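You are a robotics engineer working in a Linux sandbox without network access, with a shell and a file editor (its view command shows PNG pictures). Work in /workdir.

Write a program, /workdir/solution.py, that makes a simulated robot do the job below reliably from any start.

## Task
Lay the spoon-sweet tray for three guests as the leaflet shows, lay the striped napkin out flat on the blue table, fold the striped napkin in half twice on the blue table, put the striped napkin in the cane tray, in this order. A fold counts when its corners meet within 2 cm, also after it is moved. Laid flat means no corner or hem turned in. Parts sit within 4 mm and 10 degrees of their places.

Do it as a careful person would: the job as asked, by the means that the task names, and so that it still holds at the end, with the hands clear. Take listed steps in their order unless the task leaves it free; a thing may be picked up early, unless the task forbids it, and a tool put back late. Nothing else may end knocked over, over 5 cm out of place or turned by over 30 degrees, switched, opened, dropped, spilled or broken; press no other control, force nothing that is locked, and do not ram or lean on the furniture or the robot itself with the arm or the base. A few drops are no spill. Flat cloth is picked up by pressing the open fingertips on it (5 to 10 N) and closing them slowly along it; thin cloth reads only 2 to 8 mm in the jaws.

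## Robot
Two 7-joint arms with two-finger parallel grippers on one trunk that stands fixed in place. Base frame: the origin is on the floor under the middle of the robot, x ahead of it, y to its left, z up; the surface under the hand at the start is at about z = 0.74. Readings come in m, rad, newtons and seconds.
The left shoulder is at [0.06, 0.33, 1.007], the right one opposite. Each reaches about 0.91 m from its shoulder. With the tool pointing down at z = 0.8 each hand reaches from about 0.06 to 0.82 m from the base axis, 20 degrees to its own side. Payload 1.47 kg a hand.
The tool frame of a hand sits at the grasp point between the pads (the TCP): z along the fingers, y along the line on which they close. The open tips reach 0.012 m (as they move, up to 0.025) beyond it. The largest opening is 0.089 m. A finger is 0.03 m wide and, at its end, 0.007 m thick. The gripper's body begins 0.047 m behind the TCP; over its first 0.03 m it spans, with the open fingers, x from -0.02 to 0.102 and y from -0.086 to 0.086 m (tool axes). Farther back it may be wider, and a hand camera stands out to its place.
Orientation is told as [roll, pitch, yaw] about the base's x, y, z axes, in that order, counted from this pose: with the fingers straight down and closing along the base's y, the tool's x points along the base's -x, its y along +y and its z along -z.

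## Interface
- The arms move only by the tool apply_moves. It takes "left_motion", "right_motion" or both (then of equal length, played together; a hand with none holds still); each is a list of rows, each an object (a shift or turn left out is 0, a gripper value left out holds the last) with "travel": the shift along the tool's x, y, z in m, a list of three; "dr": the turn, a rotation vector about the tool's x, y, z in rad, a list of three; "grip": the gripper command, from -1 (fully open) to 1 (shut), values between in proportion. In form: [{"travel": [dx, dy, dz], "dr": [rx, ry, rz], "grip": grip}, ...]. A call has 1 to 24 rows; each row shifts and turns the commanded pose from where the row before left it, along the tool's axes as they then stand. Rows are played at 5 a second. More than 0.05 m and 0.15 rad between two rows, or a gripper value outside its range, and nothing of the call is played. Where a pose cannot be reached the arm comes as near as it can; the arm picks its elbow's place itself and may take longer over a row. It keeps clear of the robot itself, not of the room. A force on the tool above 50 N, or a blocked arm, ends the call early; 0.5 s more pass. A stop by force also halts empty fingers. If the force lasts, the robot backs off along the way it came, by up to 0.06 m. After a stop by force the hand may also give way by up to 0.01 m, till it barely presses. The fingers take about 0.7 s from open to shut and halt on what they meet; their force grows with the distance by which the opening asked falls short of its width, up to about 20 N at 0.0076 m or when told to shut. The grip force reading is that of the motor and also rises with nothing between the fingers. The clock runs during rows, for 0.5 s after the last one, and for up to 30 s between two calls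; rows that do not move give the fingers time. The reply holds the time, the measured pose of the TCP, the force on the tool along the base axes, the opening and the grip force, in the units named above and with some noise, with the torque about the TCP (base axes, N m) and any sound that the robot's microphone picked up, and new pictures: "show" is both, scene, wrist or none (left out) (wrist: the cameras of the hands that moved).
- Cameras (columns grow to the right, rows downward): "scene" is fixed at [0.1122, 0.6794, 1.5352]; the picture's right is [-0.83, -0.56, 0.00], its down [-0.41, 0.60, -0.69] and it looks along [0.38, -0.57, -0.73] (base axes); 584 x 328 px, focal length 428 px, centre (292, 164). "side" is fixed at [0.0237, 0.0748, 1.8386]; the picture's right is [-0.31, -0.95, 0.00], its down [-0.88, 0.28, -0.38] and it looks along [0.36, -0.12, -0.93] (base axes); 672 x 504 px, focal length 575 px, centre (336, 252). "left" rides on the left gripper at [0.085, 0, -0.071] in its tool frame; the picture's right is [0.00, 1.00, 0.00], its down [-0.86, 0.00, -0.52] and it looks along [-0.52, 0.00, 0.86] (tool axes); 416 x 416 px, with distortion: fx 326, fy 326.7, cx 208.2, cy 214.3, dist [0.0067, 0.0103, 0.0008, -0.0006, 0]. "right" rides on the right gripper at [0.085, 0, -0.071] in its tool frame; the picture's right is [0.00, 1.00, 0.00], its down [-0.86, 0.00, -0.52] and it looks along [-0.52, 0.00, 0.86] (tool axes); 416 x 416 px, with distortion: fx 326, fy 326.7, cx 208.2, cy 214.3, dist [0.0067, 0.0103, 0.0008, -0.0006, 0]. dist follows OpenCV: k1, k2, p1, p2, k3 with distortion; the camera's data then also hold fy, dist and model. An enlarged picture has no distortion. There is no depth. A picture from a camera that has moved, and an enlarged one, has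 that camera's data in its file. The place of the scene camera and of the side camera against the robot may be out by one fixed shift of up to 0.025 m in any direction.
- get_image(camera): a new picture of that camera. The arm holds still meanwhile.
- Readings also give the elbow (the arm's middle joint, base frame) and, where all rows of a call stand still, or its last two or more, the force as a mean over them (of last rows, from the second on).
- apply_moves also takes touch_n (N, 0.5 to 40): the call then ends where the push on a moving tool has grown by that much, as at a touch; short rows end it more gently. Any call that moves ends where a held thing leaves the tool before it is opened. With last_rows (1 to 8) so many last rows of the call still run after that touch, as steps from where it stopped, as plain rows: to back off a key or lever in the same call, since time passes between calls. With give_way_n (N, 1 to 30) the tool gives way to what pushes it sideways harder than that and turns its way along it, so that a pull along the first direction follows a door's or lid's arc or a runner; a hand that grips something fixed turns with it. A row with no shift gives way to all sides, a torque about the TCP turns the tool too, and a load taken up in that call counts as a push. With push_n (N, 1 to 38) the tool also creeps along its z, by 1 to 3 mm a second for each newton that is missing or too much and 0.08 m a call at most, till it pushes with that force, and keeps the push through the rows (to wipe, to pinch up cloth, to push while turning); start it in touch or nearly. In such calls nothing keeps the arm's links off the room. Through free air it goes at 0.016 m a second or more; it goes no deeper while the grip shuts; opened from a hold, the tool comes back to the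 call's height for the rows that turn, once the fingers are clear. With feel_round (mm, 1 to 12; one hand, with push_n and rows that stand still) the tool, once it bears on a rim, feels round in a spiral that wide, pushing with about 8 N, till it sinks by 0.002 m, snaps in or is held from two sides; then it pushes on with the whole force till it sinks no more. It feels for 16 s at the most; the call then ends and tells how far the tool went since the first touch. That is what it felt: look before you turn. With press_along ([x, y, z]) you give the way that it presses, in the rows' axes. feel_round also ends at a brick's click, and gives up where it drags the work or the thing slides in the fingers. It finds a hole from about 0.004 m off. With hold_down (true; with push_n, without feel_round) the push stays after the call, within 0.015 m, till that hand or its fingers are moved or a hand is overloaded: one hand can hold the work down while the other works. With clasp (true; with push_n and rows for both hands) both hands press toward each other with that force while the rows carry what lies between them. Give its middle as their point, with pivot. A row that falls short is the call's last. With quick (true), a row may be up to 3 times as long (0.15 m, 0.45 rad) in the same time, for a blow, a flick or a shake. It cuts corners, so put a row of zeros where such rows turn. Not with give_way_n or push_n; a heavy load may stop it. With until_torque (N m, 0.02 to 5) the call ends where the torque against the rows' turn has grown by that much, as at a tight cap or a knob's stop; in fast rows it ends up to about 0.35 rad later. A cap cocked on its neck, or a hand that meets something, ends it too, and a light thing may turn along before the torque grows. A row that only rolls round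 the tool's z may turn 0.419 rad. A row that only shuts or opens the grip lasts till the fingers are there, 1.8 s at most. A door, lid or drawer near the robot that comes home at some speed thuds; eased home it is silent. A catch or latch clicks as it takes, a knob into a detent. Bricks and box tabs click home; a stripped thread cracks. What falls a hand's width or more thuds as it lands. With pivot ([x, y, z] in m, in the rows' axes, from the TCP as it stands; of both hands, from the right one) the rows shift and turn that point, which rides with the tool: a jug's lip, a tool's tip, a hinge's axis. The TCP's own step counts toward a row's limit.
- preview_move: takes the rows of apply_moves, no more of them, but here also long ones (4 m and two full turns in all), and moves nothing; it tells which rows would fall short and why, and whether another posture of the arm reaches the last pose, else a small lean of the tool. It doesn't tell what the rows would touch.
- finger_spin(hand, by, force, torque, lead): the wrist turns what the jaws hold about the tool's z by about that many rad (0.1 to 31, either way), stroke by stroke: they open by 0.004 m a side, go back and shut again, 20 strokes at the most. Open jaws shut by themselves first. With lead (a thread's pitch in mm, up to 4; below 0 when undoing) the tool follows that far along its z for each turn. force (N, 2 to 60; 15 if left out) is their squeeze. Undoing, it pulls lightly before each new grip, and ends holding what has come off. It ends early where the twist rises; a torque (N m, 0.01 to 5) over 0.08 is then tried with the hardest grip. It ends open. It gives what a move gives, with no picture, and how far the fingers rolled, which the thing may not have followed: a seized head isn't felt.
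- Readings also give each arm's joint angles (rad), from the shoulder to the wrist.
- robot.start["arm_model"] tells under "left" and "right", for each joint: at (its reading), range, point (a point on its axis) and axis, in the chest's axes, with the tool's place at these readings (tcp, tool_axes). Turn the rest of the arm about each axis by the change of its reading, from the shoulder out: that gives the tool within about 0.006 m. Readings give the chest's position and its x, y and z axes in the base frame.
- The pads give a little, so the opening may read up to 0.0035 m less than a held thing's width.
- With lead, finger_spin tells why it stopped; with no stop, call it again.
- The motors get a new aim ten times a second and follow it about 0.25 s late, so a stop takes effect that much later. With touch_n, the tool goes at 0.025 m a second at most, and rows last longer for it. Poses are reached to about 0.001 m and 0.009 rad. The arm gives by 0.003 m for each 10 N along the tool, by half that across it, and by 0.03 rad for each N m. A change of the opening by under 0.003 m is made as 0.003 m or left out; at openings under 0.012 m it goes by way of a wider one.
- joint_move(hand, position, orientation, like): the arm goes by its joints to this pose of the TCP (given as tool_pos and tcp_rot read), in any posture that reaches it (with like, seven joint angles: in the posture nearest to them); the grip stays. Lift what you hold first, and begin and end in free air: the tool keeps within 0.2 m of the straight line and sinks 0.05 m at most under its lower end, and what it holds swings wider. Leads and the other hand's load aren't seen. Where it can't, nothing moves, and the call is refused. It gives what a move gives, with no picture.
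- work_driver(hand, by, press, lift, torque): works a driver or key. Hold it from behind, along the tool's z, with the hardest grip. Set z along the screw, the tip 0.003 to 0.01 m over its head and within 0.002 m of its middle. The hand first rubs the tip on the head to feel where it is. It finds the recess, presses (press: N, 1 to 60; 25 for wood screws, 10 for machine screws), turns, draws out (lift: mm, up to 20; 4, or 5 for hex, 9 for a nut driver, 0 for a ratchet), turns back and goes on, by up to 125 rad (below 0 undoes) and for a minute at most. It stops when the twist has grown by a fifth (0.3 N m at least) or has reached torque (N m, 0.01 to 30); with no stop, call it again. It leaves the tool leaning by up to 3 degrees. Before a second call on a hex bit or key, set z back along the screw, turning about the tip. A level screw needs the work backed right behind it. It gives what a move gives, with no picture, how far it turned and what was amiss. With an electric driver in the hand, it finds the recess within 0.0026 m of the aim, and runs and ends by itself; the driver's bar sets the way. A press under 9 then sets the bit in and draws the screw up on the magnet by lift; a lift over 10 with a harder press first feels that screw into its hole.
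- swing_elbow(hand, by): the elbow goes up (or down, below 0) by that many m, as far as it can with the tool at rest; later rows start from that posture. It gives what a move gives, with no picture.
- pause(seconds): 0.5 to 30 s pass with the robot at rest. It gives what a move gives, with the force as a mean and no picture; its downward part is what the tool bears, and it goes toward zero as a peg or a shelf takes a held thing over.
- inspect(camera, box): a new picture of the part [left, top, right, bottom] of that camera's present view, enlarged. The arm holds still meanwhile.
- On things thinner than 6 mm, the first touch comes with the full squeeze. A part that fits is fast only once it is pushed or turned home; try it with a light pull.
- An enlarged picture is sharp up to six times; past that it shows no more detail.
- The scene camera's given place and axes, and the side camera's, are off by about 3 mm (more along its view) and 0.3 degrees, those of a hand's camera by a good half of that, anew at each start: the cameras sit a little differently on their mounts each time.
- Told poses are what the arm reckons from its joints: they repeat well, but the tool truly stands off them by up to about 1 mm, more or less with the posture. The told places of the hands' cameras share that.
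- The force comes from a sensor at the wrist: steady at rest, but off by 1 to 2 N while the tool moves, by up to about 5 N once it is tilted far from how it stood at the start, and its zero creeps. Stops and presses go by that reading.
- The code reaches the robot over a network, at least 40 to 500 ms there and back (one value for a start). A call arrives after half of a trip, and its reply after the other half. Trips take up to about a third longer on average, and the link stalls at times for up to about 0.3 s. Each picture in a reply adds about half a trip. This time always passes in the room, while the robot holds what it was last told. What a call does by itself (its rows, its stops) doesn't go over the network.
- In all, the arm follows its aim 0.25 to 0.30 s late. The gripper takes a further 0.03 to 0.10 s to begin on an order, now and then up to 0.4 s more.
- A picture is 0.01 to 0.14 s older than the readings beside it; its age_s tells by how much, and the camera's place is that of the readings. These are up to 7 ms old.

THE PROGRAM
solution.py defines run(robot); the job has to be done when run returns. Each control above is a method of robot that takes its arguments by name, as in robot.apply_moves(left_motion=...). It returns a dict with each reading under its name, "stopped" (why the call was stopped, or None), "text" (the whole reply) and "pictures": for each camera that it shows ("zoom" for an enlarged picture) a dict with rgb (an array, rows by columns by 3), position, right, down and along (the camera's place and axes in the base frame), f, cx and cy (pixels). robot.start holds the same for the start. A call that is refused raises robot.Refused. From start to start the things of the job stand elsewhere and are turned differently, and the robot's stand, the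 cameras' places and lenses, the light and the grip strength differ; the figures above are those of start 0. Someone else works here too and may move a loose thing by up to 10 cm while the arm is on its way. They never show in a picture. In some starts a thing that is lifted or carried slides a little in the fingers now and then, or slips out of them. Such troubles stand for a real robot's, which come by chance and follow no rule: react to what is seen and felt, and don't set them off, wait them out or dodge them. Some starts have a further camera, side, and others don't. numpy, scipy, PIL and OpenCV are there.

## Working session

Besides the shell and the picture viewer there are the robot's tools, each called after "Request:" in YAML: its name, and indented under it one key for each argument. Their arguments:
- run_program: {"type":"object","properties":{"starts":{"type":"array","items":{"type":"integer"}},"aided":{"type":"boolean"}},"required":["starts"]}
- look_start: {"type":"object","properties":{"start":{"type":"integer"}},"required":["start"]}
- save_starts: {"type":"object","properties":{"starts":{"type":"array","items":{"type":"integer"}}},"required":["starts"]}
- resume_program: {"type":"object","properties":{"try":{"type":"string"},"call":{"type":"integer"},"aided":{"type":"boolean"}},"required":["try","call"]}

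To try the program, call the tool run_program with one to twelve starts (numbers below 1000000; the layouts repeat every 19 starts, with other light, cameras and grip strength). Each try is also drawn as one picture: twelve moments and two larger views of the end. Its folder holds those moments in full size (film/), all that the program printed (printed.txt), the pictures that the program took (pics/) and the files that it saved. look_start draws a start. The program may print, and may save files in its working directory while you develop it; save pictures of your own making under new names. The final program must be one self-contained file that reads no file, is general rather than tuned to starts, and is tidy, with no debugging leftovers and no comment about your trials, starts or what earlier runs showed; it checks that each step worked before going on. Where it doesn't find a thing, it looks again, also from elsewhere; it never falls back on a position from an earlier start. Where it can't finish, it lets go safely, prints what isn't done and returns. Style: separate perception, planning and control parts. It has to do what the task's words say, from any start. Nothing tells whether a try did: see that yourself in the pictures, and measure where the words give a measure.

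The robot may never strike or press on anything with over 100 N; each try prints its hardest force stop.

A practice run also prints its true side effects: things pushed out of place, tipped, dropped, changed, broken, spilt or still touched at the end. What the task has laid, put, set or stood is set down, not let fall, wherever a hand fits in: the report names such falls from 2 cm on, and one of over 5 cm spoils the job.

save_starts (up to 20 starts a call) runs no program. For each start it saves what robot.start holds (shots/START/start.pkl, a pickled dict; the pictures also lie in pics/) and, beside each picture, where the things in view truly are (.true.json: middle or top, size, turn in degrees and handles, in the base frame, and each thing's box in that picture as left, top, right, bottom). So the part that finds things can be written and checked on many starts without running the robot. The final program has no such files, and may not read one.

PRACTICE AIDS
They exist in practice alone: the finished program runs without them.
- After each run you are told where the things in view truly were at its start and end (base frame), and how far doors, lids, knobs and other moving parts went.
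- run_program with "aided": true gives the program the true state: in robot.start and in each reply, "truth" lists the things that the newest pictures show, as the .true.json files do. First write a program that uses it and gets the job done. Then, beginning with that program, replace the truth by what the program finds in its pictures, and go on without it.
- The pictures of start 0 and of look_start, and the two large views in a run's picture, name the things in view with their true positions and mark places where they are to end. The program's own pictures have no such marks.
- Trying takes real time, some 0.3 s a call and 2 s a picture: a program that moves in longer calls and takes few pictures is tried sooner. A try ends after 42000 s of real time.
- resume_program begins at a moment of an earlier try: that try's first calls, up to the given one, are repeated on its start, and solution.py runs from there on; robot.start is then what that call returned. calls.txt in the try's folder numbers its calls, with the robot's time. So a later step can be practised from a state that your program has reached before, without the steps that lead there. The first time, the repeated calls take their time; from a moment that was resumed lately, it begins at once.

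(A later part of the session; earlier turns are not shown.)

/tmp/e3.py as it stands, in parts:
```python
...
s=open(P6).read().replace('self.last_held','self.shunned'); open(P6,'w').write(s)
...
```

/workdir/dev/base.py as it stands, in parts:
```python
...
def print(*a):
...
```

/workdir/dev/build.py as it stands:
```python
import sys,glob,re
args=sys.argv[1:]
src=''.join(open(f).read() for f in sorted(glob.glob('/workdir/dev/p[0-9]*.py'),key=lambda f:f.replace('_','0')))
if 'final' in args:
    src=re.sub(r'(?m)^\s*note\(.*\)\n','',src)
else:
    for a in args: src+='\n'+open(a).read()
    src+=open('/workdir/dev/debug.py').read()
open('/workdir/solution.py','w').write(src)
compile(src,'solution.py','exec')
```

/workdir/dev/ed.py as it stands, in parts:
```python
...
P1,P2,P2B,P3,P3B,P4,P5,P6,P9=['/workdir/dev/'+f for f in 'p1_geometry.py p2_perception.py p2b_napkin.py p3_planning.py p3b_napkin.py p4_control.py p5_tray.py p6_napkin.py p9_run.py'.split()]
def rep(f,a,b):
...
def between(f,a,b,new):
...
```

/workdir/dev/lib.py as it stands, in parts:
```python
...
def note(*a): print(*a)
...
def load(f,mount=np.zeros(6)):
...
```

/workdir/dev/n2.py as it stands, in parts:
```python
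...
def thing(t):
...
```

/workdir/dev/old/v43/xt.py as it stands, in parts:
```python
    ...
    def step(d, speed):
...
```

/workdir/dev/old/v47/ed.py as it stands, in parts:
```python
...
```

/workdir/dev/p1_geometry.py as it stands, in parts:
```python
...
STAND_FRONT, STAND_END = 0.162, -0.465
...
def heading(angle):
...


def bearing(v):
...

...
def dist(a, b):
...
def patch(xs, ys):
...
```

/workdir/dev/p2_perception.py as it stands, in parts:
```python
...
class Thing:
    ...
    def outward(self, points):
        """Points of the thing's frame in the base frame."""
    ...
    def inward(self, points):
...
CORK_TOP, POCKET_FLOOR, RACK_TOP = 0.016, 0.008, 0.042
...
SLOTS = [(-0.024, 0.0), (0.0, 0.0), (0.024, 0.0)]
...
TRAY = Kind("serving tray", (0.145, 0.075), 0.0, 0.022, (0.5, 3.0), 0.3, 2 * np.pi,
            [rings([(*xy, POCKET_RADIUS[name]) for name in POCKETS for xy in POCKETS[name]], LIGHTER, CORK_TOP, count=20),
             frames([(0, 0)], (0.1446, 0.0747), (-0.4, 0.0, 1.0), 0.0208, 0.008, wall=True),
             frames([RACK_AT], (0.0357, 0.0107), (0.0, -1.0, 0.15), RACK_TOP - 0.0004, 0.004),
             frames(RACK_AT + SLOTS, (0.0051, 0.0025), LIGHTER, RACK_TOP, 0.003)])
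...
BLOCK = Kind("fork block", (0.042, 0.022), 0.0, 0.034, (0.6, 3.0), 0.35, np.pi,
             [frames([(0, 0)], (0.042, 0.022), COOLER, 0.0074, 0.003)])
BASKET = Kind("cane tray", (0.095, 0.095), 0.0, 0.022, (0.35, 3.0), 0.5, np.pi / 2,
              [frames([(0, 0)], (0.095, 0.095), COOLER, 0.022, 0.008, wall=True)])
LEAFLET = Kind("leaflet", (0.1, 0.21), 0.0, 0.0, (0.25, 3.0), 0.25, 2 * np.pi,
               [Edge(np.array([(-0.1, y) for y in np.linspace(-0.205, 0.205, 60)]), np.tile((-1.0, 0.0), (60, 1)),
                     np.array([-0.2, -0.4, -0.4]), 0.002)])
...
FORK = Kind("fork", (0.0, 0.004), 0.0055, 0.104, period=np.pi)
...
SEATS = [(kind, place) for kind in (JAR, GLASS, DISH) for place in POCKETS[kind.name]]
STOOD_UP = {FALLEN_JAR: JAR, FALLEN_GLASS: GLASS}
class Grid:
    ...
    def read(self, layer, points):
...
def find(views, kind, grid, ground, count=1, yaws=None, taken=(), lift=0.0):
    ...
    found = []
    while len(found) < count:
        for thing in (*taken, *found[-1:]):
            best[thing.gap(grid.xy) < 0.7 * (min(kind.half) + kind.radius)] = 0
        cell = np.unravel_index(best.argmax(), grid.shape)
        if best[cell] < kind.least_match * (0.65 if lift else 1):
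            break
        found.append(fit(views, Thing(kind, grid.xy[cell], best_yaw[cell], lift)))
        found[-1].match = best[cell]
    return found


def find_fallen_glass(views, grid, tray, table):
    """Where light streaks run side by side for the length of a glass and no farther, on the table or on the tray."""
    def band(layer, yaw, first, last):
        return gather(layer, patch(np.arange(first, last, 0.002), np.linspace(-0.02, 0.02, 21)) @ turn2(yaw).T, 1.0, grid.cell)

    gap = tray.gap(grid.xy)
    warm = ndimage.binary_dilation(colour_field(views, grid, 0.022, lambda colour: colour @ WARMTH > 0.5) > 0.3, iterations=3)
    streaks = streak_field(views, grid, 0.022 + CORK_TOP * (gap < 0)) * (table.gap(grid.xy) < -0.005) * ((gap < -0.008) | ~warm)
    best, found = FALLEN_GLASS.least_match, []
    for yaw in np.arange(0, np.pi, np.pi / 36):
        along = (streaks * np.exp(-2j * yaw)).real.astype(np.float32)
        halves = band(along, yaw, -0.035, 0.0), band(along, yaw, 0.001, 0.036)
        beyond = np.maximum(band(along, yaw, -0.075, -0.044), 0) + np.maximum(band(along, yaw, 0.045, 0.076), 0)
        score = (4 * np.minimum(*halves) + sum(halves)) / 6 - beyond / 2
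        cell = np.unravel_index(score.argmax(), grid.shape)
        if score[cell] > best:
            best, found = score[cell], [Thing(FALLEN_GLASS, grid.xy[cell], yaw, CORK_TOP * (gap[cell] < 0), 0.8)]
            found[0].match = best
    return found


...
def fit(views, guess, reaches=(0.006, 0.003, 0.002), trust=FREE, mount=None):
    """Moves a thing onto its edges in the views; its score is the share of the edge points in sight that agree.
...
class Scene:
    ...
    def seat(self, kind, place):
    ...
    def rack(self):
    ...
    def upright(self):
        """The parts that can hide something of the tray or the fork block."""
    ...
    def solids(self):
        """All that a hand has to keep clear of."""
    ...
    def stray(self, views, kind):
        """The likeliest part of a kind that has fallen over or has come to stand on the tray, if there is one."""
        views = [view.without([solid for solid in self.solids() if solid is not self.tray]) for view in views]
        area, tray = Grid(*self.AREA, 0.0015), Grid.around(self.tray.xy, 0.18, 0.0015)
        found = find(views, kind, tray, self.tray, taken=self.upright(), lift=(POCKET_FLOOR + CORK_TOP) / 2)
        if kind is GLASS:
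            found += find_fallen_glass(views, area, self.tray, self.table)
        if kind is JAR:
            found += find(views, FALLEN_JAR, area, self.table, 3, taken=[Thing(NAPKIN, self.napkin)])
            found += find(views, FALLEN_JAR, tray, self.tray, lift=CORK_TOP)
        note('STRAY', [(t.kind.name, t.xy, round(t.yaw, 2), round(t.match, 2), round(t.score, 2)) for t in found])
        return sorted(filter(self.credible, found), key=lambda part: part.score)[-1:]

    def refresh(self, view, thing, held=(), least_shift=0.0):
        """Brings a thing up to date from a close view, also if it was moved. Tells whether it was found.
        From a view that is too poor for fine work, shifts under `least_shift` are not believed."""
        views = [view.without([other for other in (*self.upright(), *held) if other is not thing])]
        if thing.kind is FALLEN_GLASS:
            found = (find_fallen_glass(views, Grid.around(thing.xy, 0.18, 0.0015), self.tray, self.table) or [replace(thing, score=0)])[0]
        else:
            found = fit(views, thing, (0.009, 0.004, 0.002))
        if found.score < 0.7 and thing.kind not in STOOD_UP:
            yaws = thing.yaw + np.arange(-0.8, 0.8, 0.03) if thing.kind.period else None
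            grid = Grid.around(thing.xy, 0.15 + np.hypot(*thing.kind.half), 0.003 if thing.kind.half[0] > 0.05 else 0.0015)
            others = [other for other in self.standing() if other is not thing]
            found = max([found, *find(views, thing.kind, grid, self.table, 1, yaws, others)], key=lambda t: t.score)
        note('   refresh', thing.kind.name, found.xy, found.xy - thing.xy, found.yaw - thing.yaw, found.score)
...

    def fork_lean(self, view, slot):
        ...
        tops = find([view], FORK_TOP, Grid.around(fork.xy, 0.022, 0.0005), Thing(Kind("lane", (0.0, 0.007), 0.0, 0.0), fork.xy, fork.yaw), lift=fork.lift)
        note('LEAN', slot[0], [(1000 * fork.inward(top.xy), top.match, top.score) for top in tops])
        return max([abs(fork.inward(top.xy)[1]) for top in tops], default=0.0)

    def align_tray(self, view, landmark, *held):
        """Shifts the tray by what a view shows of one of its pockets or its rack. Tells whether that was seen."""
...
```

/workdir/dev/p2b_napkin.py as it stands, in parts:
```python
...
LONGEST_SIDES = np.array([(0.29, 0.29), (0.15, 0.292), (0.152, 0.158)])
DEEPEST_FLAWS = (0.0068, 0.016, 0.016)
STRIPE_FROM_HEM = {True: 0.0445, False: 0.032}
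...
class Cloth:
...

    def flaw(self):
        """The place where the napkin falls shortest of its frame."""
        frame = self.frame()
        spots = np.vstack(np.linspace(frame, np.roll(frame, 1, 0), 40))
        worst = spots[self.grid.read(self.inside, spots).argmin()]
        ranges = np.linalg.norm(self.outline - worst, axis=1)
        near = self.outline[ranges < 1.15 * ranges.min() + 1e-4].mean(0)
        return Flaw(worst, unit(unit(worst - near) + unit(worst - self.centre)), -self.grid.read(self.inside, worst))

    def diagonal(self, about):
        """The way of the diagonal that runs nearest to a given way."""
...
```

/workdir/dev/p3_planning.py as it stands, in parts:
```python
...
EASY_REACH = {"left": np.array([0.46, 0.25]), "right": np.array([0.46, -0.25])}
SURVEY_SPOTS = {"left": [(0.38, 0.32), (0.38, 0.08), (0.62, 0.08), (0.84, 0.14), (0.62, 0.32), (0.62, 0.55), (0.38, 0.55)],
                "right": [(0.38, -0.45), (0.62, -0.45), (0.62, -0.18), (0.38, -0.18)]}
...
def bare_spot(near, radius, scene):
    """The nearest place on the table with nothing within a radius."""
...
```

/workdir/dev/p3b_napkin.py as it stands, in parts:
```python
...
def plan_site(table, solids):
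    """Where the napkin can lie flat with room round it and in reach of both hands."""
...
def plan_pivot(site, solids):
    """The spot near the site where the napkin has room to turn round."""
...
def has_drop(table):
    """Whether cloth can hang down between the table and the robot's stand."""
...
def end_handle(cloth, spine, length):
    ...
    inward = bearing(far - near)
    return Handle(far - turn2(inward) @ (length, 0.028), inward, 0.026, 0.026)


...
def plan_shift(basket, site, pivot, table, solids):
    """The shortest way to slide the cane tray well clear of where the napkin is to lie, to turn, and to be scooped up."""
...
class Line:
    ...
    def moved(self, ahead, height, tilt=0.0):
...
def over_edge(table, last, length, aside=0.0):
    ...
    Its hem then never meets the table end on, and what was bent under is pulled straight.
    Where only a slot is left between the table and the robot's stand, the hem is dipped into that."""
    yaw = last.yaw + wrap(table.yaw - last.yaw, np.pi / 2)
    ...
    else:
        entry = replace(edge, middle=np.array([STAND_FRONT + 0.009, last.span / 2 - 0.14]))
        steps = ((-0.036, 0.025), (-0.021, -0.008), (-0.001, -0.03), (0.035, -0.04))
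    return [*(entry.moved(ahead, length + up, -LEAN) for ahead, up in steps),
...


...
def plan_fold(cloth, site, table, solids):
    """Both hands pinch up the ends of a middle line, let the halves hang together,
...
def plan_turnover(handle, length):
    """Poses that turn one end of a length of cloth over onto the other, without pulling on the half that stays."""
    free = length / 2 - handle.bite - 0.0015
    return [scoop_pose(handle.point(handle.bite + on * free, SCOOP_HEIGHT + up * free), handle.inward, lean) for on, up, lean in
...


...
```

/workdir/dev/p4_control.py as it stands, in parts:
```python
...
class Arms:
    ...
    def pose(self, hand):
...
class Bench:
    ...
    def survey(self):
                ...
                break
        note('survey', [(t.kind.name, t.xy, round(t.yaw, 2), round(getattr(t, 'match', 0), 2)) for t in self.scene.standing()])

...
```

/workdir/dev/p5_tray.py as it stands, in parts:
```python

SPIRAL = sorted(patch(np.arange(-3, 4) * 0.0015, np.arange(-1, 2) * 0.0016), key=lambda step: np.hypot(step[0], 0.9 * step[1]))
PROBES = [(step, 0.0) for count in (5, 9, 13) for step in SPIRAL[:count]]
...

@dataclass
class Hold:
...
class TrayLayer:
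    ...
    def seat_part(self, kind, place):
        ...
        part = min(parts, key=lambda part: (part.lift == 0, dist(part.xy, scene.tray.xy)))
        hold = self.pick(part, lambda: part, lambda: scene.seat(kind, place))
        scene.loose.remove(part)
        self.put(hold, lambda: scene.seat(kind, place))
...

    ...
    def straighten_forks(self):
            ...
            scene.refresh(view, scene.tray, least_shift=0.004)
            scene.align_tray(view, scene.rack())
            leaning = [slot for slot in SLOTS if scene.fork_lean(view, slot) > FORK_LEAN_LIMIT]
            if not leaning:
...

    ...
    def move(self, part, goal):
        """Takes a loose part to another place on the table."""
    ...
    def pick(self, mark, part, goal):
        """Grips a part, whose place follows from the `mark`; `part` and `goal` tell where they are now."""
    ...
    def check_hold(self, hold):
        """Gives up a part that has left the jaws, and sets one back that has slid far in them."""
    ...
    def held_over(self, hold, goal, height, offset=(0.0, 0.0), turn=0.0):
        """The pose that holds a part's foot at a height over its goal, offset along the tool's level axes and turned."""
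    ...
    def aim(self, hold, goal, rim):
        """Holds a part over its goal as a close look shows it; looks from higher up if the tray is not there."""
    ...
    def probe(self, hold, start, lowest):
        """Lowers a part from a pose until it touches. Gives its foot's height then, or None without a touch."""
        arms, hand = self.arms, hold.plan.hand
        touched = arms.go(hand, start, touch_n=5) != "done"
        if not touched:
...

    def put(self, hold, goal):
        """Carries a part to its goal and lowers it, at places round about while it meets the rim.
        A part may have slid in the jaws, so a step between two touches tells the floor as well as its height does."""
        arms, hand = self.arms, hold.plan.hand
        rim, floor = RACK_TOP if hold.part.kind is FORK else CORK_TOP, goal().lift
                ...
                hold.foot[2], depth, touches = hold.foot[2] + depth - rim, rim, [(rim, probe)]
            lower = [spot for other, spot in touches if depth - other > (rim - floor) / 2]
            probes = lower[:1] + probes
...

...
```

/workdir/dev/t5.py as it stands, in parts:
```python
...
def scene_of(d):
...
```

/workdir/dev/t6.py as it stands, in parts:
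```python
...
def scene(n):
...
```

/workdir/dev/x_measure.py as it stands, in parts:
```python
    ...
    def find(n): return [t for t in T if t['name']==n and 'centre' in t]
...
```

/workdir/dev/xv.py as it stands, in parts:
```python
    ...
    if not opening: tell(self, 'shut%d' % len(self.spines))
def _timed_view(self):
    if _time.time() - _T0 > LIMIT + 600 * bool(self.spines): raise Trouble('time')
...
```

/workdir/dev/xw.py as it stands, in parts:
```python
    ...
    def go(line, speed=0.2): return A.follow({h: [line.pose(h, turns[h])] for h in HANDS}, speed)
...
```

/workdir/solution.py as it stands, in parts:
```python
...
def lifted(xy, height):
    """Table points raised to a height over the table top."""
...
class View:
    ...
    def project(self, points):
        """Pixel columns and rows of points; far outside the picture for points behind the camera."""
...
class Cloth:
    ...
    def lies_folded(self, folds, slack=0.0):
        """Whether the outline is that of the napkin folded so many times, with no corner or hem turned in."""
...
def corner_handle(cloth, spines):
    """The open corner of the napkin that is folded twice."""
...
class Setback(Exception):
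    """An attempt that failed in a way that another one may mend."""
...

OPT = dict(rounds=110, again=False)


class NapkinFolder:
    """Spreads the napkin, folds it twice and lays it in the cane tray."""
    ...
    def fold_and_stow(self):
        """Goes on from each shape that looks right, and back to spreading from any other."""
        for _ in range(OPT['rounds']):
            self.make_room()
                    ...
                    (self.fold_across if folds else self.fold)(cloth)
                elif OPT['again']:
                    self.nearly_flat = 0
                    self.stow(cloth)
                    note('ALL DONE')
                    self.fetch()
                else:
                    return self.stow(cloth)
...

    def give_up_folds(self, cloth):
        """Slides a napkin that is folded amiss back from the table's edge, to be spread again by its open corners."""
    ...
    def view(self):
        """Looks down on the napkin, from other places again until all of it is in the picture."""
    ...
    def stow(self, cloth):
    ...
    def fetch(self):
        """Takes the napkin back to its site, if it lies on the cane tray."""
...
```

```bash
cd /workdir/dev; python3 - <<'E'
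from ed import *
# tray
rep(P2,'''            found = fit(views, thing, (0.009, 0.004, 0.002))
        if found.score < 0.7 and thing.kind not in STOOD_UP:''','''            found = max(fit(views, thing, (0.009, 0.004, 0.002)), fit(views, thing, (0.0025, 0.002)), key=lambda t: t.score)
        if found.score < (0.86 if thing.kind is TRAY else 0.7) and thing.kind not in STOOD_UP:''')
rep(P2,'''        found = find(views, kind, tray, self.tray, taken=self.upright(), lift=(POCKET_FLOOR + CORK_TOP) / 2)
''','''        found = find(views, kind, tray, self.tray, taken=self.upright(), lift=(POCKET_FLOOR + CORK_TOP) / 2)
        if found and min(dist(found[0].xy, self.seat(*seat).xy) for seat in SEATS) < 0.006:
            found = [fit(views, replace(found[0], lift=POCKET_FLOOR))]
''')
rep(P2,"round(t.match, 2), round(t.score, 2)) for t in found])","round(t.score, 2)) for t in found])")
rep(P2,"[(1000 * fork.inward(top.xy), top.match, top.score) for top in tops]","[(1000 * fork.inward(top.xy), top.score) for top in tops]")
rep(P2,"        found[-1].match = best[cell]\n","")
rep(P2,"            found[0].match = best\n","")
rep(P4,", round(getattr(t, 'match', 0), 2))",", round(t.score, 2))")
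rep(P5,"            scene.align_tray(view, scene.rack())\n            leaning","            leaning")
between(P5,"SPIRAL = ","@dataclass",'''def ring(count, radii, stride):
    """Spots on an ellipse, each far round from the one before."""
    return [np.multiply(radii, heading(2.5 + 2 * np.pi * stride * i / count)) for i in range(count)]


SPIRAL = sorted(patch(np.arange(-3, 4) * 0.0015, np.arange(-1, 2) * 0.0016), key=lambda step: np.hypot(step[0], 0.9 * step[1]))
PROBES = [(step, 0.0) for step in (SPIRAL[0], *ring(7, (0.0026, 0.0023), 2), SPIRAL[0], *ring(11, (0.0046, 0.0042), 4))]
FORK_PROBES = [(step, turn) for count in (5, 9, 13) for turn in (0.0, 0.2, -0.2) for step in SPIRAL[:count]]
FORK_STIFFNESS, ROCKING_OPENING, FORK_LEAN_LIMIT = 4000, 0.036, 0.0068


''')
rep(P5,'''        hold = self.pick(part, lambda: part, lambda: scene.seat(kind, place))
''','''        if part.lift:
            self.move(part, Thing(kind, bare_spot((part.xy + SHARED_REACH) / 2, 0.07, scene)))
        hold = self.pick(part, lambda: part, lambda: scene.seat(kind, place))
''')
rep(P3,'''SURVEY_SPOTS = {"left"''','''SHARED_REACH = np.array([0.35, 0.15])
SURVEY_SPOTS = {"left"''')
between(P5,"        arms, hand = self.arms, hold.plan.hand\n        rim, floor =","            lower = [spot",'''        arms, hand, is_fork = self.arms, hold.plan.hand, hold.part.kind is FORK
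        rim, floor, pattern = RACK_TOP if is_fork else CORK_TOP, goal().lift, FORK_PROBES if is_fork else PROBES
        arms.go(hand, arms.pose(hand).moved(up=0.045), speed=0.08)
        self.check_hold(hold)
        probes, touches, clear = list(pattern), [], rim + 0.012
        for count in range(len(pattern)):
            offset, turn = probe = probes.pop(0)
            if not touches or not offset.any():
                self.aim(hold, goal, rim)
            depth = self.probe(hold, self.held_over(hold, goal(), clear, offset, turn), floor - 0.005)
            note('DOWN', hold.part.kind.name, count, offset * 1000, turn, depth or 0.0)
            self.check_hold(hold)
            if depth is None or depth > rim + 0.018:
                arms.go(hand, arms.pose(hand).moved(up=0.03), speed=0.05)
                probes, touches = list(pattern), []
                continue
            doubt = (0.4 if is_fork or not touches else 0.27) * (rim - floor)
            if depth < floor + doubt or any(-doubt < other - depth - (rim - floor) < 0.003 for other, _ in touches):
                return
            if touches and not is_fork and depth < touches[-1][0] - 0.0025:
                break
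            if is_fork and len(touches) > 1 and all(abs(other - depth) < 0.0015 for other, _ in touches[:2]):
                hold.foot[2], depth, touches = hold.foot[2] + depth - rim, rim, [(rim, probe)]
''')
rep(P5,'''so a step between two touches tells the floor as well as its height does."""''','''so a step between two touches tells the floor as well as its height does.
        A part that sinks by less than that has come askew, and is taken anew."""''')
# napkin
rep(P3B,"free = length / 2 - handle.bite - 0.0015","free = length / 2 - handle.bite + 0.0035")
rep(P3B,"(length, 0.028), inward, 0.026, 0.026)","(length, 0.019), inward, 0.025, 0.026)")
rep(P3B,'''        entry = replace(edge, middle=np.array([STAND_FRONT + 0.009, last.span / 2 - 0.14]))
''','''        entry = replace(edge, middle=np.array([STAND_FRONT + 0.009, last.span / 2 - 0.14 if length > 0.15 else edge.middle[1]]))
''')
rep(P3B,'''the hem is dipped into that."""''','''the hem is dipped into that:
    between the shoulders if the hands are as high as these."""''')
rep(P2B,"DEEPEST_FLAWS = (0.0068, 0.016, 0.016)","DEEPEST_FLAWS = (0.0068, 0.0092, 0.016)")
rep(P2B,'''        """The place where the napkin falls shortest of its frame."""
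        frame = self.frame()
        spots = np.vstack(np.linspace(frame, np.roll(frame, 1, 0), 40))
        worst = spots[self.grid.read(self.inside, spots).argmin()]
''','''        """The place where the napkin falls shortest of its frame, or where a corner is blunt."""
        frame = self.frame()
        spots = np.vstack(np.linspace(frame, np.roll(frame, 1, 0), 40))
        depths = -self.grid.read(self.inside, spots)
        depths[:4] = np.maximum(depths[:4], [0.55 * self.bluntness(self.diagonal(bearing(xy - self.centre))) for xy in frame])
        worst = spots[depths.argmax()]
''')
rep(P2B,"-self.grid.read(self.inside, worst))","depths.max())")
rep(P2B,'''    def flaw(self):''','''    def bluntness(self, way):
        """How wide the outline is at its very end in a way."""
        left, middle, right = ((self.outline @ heading(way + aside)).max() for aside in (0.5, 0.0, -0.5))
        return (left + right - 2 * np.cos(0.5) * middle) / np.sin(0.5)

    def flaw(self):''')
E
cat > t101.py <<'E'
from lib import *
from t5 import scene_of
import lib; lib.note=lambda *a:None
best=pickle.load(open('best.pk','rb'))
class C:
    def __init__(s,t): s.t=t
    def frame(s): return s.t.outward(np.array([(1,1),(-1,1),(-1,-1),(1,-1)])*0.1375)
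for L in sorted(best):
    S=scene_of(best[L]); S.loose=[]; S.seated=list(SEATS); S.forks_in_block=[]; S.forks_in_rack=list(SLOTS)
    for k in ('tray','block','basket','leaflet'): getattr(S,k).kind=dict(tray=TRAY,block=BLOCK,basket=BASKET,leaflet=LEAFLET)[k]
    oth=[s for s in S.solids() if s is not S.basket]; site=plan_site(S.table,oth); S.basket.xy=S.basket.xy+plan_shift(S.basket,site,plan_pivot(site,oth),S.table,oth)
    c=plan_fold(C(site),site,S.table,S.solids())
    print(L,has_drop(S.table),'%.4f'%c.margin,len(c.down),c.down[0].middle,c.down[4].middle,c.down[-1].middle,round(c.down[-1].yaw,2))
E
OMP_NUM_THREADS=1 python3 t101.py
```

```text
0 True 0.0062 7 [ 0.2053 -0.24  ] [ 0.4393 -0.24  ] [ 0.4743 -0.24  ] 0.0
1 True 0.0136 7 [ 0.3012 -0.17  ] [ 0.4792 -0.17  ] [ 0.5142 -0.17  ] 0.0
2 True 0.0083 7 [ 0.2532 -0.204 ] [ 0.4632 -0.204 ] [ 0.4982 -0.204 ] -0.0
3 True 0.0102 7 [ 0.2553 -0.1719] [ 0.4832 -0.17  ] [ 0.5182 -0.17  ] 0.0
4 True 0.0136 7 [ 0.3012 -0.17  ] [ 0.4792 -0.17  ] [ 0.5142 -0.17  ] 0.0
5 False 0.0031 9 [ 0.135 -0.24 ] [ 0.207 -0.24 ] [ 0.4782 -0.24  ] 0.0
6 True 0.0062 7 [ 0.3013 -0.1832] [ 0.4792 -0.184 ] [ 0.5142 -0.184 ] 0.0
7 True 0.0119 7 [ 0.3052 -0.17  ] [ 0.4812 -0.17  ] [ 0.5162 -0.17  ] 0.0
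8 True 0.0102 7 [ 0.3052 -0.17  ] [ 0.4832 -0.17  ] [ 0.5182 -0.17  ] 0.0
9 False 0.0184 9 [ 0.135 -0.24 ] [ 0.211 -0.24 ] [ 0.4582 -0.24  ] 0.0
10 False 0.0031 9 [ 0.135 -0.24 ] [ 0.211 -0.24 ] [ 0.4782 -0.24  ] 0.0
11 False 0.0090 9 [ 0.135 -0.24 ] [ 0.211 -0.24 ] [ 0.4462 -0.24  ] 0.0
12 True 0.0170 7 [ 0.2532 -0.17  ] [ 0.4752 -0.17  ] [ 0.5102 -0.17  ] 0.0
13 False 0.0037 9 [ 0.135  -0.2862] [ 0.2072 -0.2862] [ 0.4027 -0.2576] 0.25
14 False 0.0102 9 [ 0.135 -0.17 ] [ 0.207 -0.17 ] [ 0.5182 -0.17  ] 0.0
15 True 0.0056 7 [ 0.3053 -0.2533] [ 0.5008 -0.2362] [ 0.5347 -0.2276] 0.25
16 True 0.0137 7 [ 0.2533 -0.1693] [ 0.4752 -0.17  ] [ 0.5102 -0.17  ] 0.0
17 False 0.0062 9 [ 0.135  -0.2391] [ 0.211  -0.2394] [ 0.4743 -0.24  ] 0.0
18 True 0.0176 7 [ 0.2532 -0.24  ] [ 0.4233 -0.24  ] [ 0.4582 -0.24  ] 0.0
```

```bash
cd /workdir/dev; python3 - <<'E'
from ed import *
rep(P6,'''                elif OPT['again']:
                    self.nearly_flat = 0
                    self.stow(cloth)
                    note('ALL DONE')
                    self.fetch()
''','')
rep(P6,"OPT = dict(rounds=110, again=False)\n","ROUNDS = 110\n")
rep(P6,"OPT['rounds']","ROUNDS")
E
cat > xloop.py <<'E'
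LIMIT = 72 * 60
def zoom_at(F, cloth, tag, xy, half):
    r = F.arms.robot; uv = cloth.view.project(lifted(xy + half * heading(np.arange(8) * np.pi / 4).T, 0.005)); m = uv.mean(0); h = np.ptp(uv, axis=0).max() / 2
    m = np.clip(m, h, 415 - h)
    try: r.inspect(camera='right', box=[int(m[0] - h), int(m[1] - h), int(m[0] - h) + int(2 * h), int(m[1] - h) + int(2 * h)]); note('SNAP zoom', r.n, tag, xy, F.spines)
    except Exception as e: note('ZOOMFAIL', str(e)[:80])
_tv = NapkinFolder.view
def _zv(self):
    cloth = _tv(self); k = len(self.spines)
    if k == 0 and cloth.lies_folded(0, 0.002): zoom_at(self, cloth, 'flat', cloth.centre, 0.195)
    if k == 1: zoom_at(self, cloth, 'once', cloth.centre, 0.155)
    if k == 2:
        zoom_at(self, cloth, 'twice', cloth.centre, 0.1); h = corner_handle(cloth, self.spines); zoom_at(self, cloth, 'corner', h.xy + 0.03 * heading(h.inward), 0.05)
    return cloth
NapkinFolder.view = _zv
_stow = NapkinFolder.stow
def _stow2(self, cloth):
    if _time.time() - _T0 > 56 * 60: return _stow(self, cloth)
    note('ALL DONE'); self.nearly_flat = 0; self.give_up_folds(cloth); raise Setback('again')
NapkinFolder.stow = _stow2
E
grep -n OPT p*.py xv.py mock.py | head; python3 build.py xloop.py xv.py; python3 - <<'E'
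s=open('/workdir/solution.py').read(); print(s.index('_timed_view')<s.index('def _zv'))
E
python3 build.py xv.py xloop.py; (OMP_NUM_THREADS=1 timeout 400 python3 mock.py 2>&1 | tail -5); for L in 2 4 6 9 10 13 14 15 16 5 17 11; do python3 -c "print($L,[s for s in [320,323,325,327,329,330,331,333,335,336]+list(range(338,380)) if s%19==$L][0],end='; ')"; done
```

```text
False
stow Setback the jaws missed it
PINCH r4.0 0.026565307569161534 Style(opening=0.05, push=10, cover=1.0, inset=0.0, turn=0.0)
RIM 0.004 [0.05 0.05]
SITE [ 0.488 -0.096] -1.1102230246251565e-16
ok
2 325; 4 327; 6 329; 9 351; 10 333; 13 336; 14 356; 15 338; 16 320; 5 347; 17 340; 11 353; 
```

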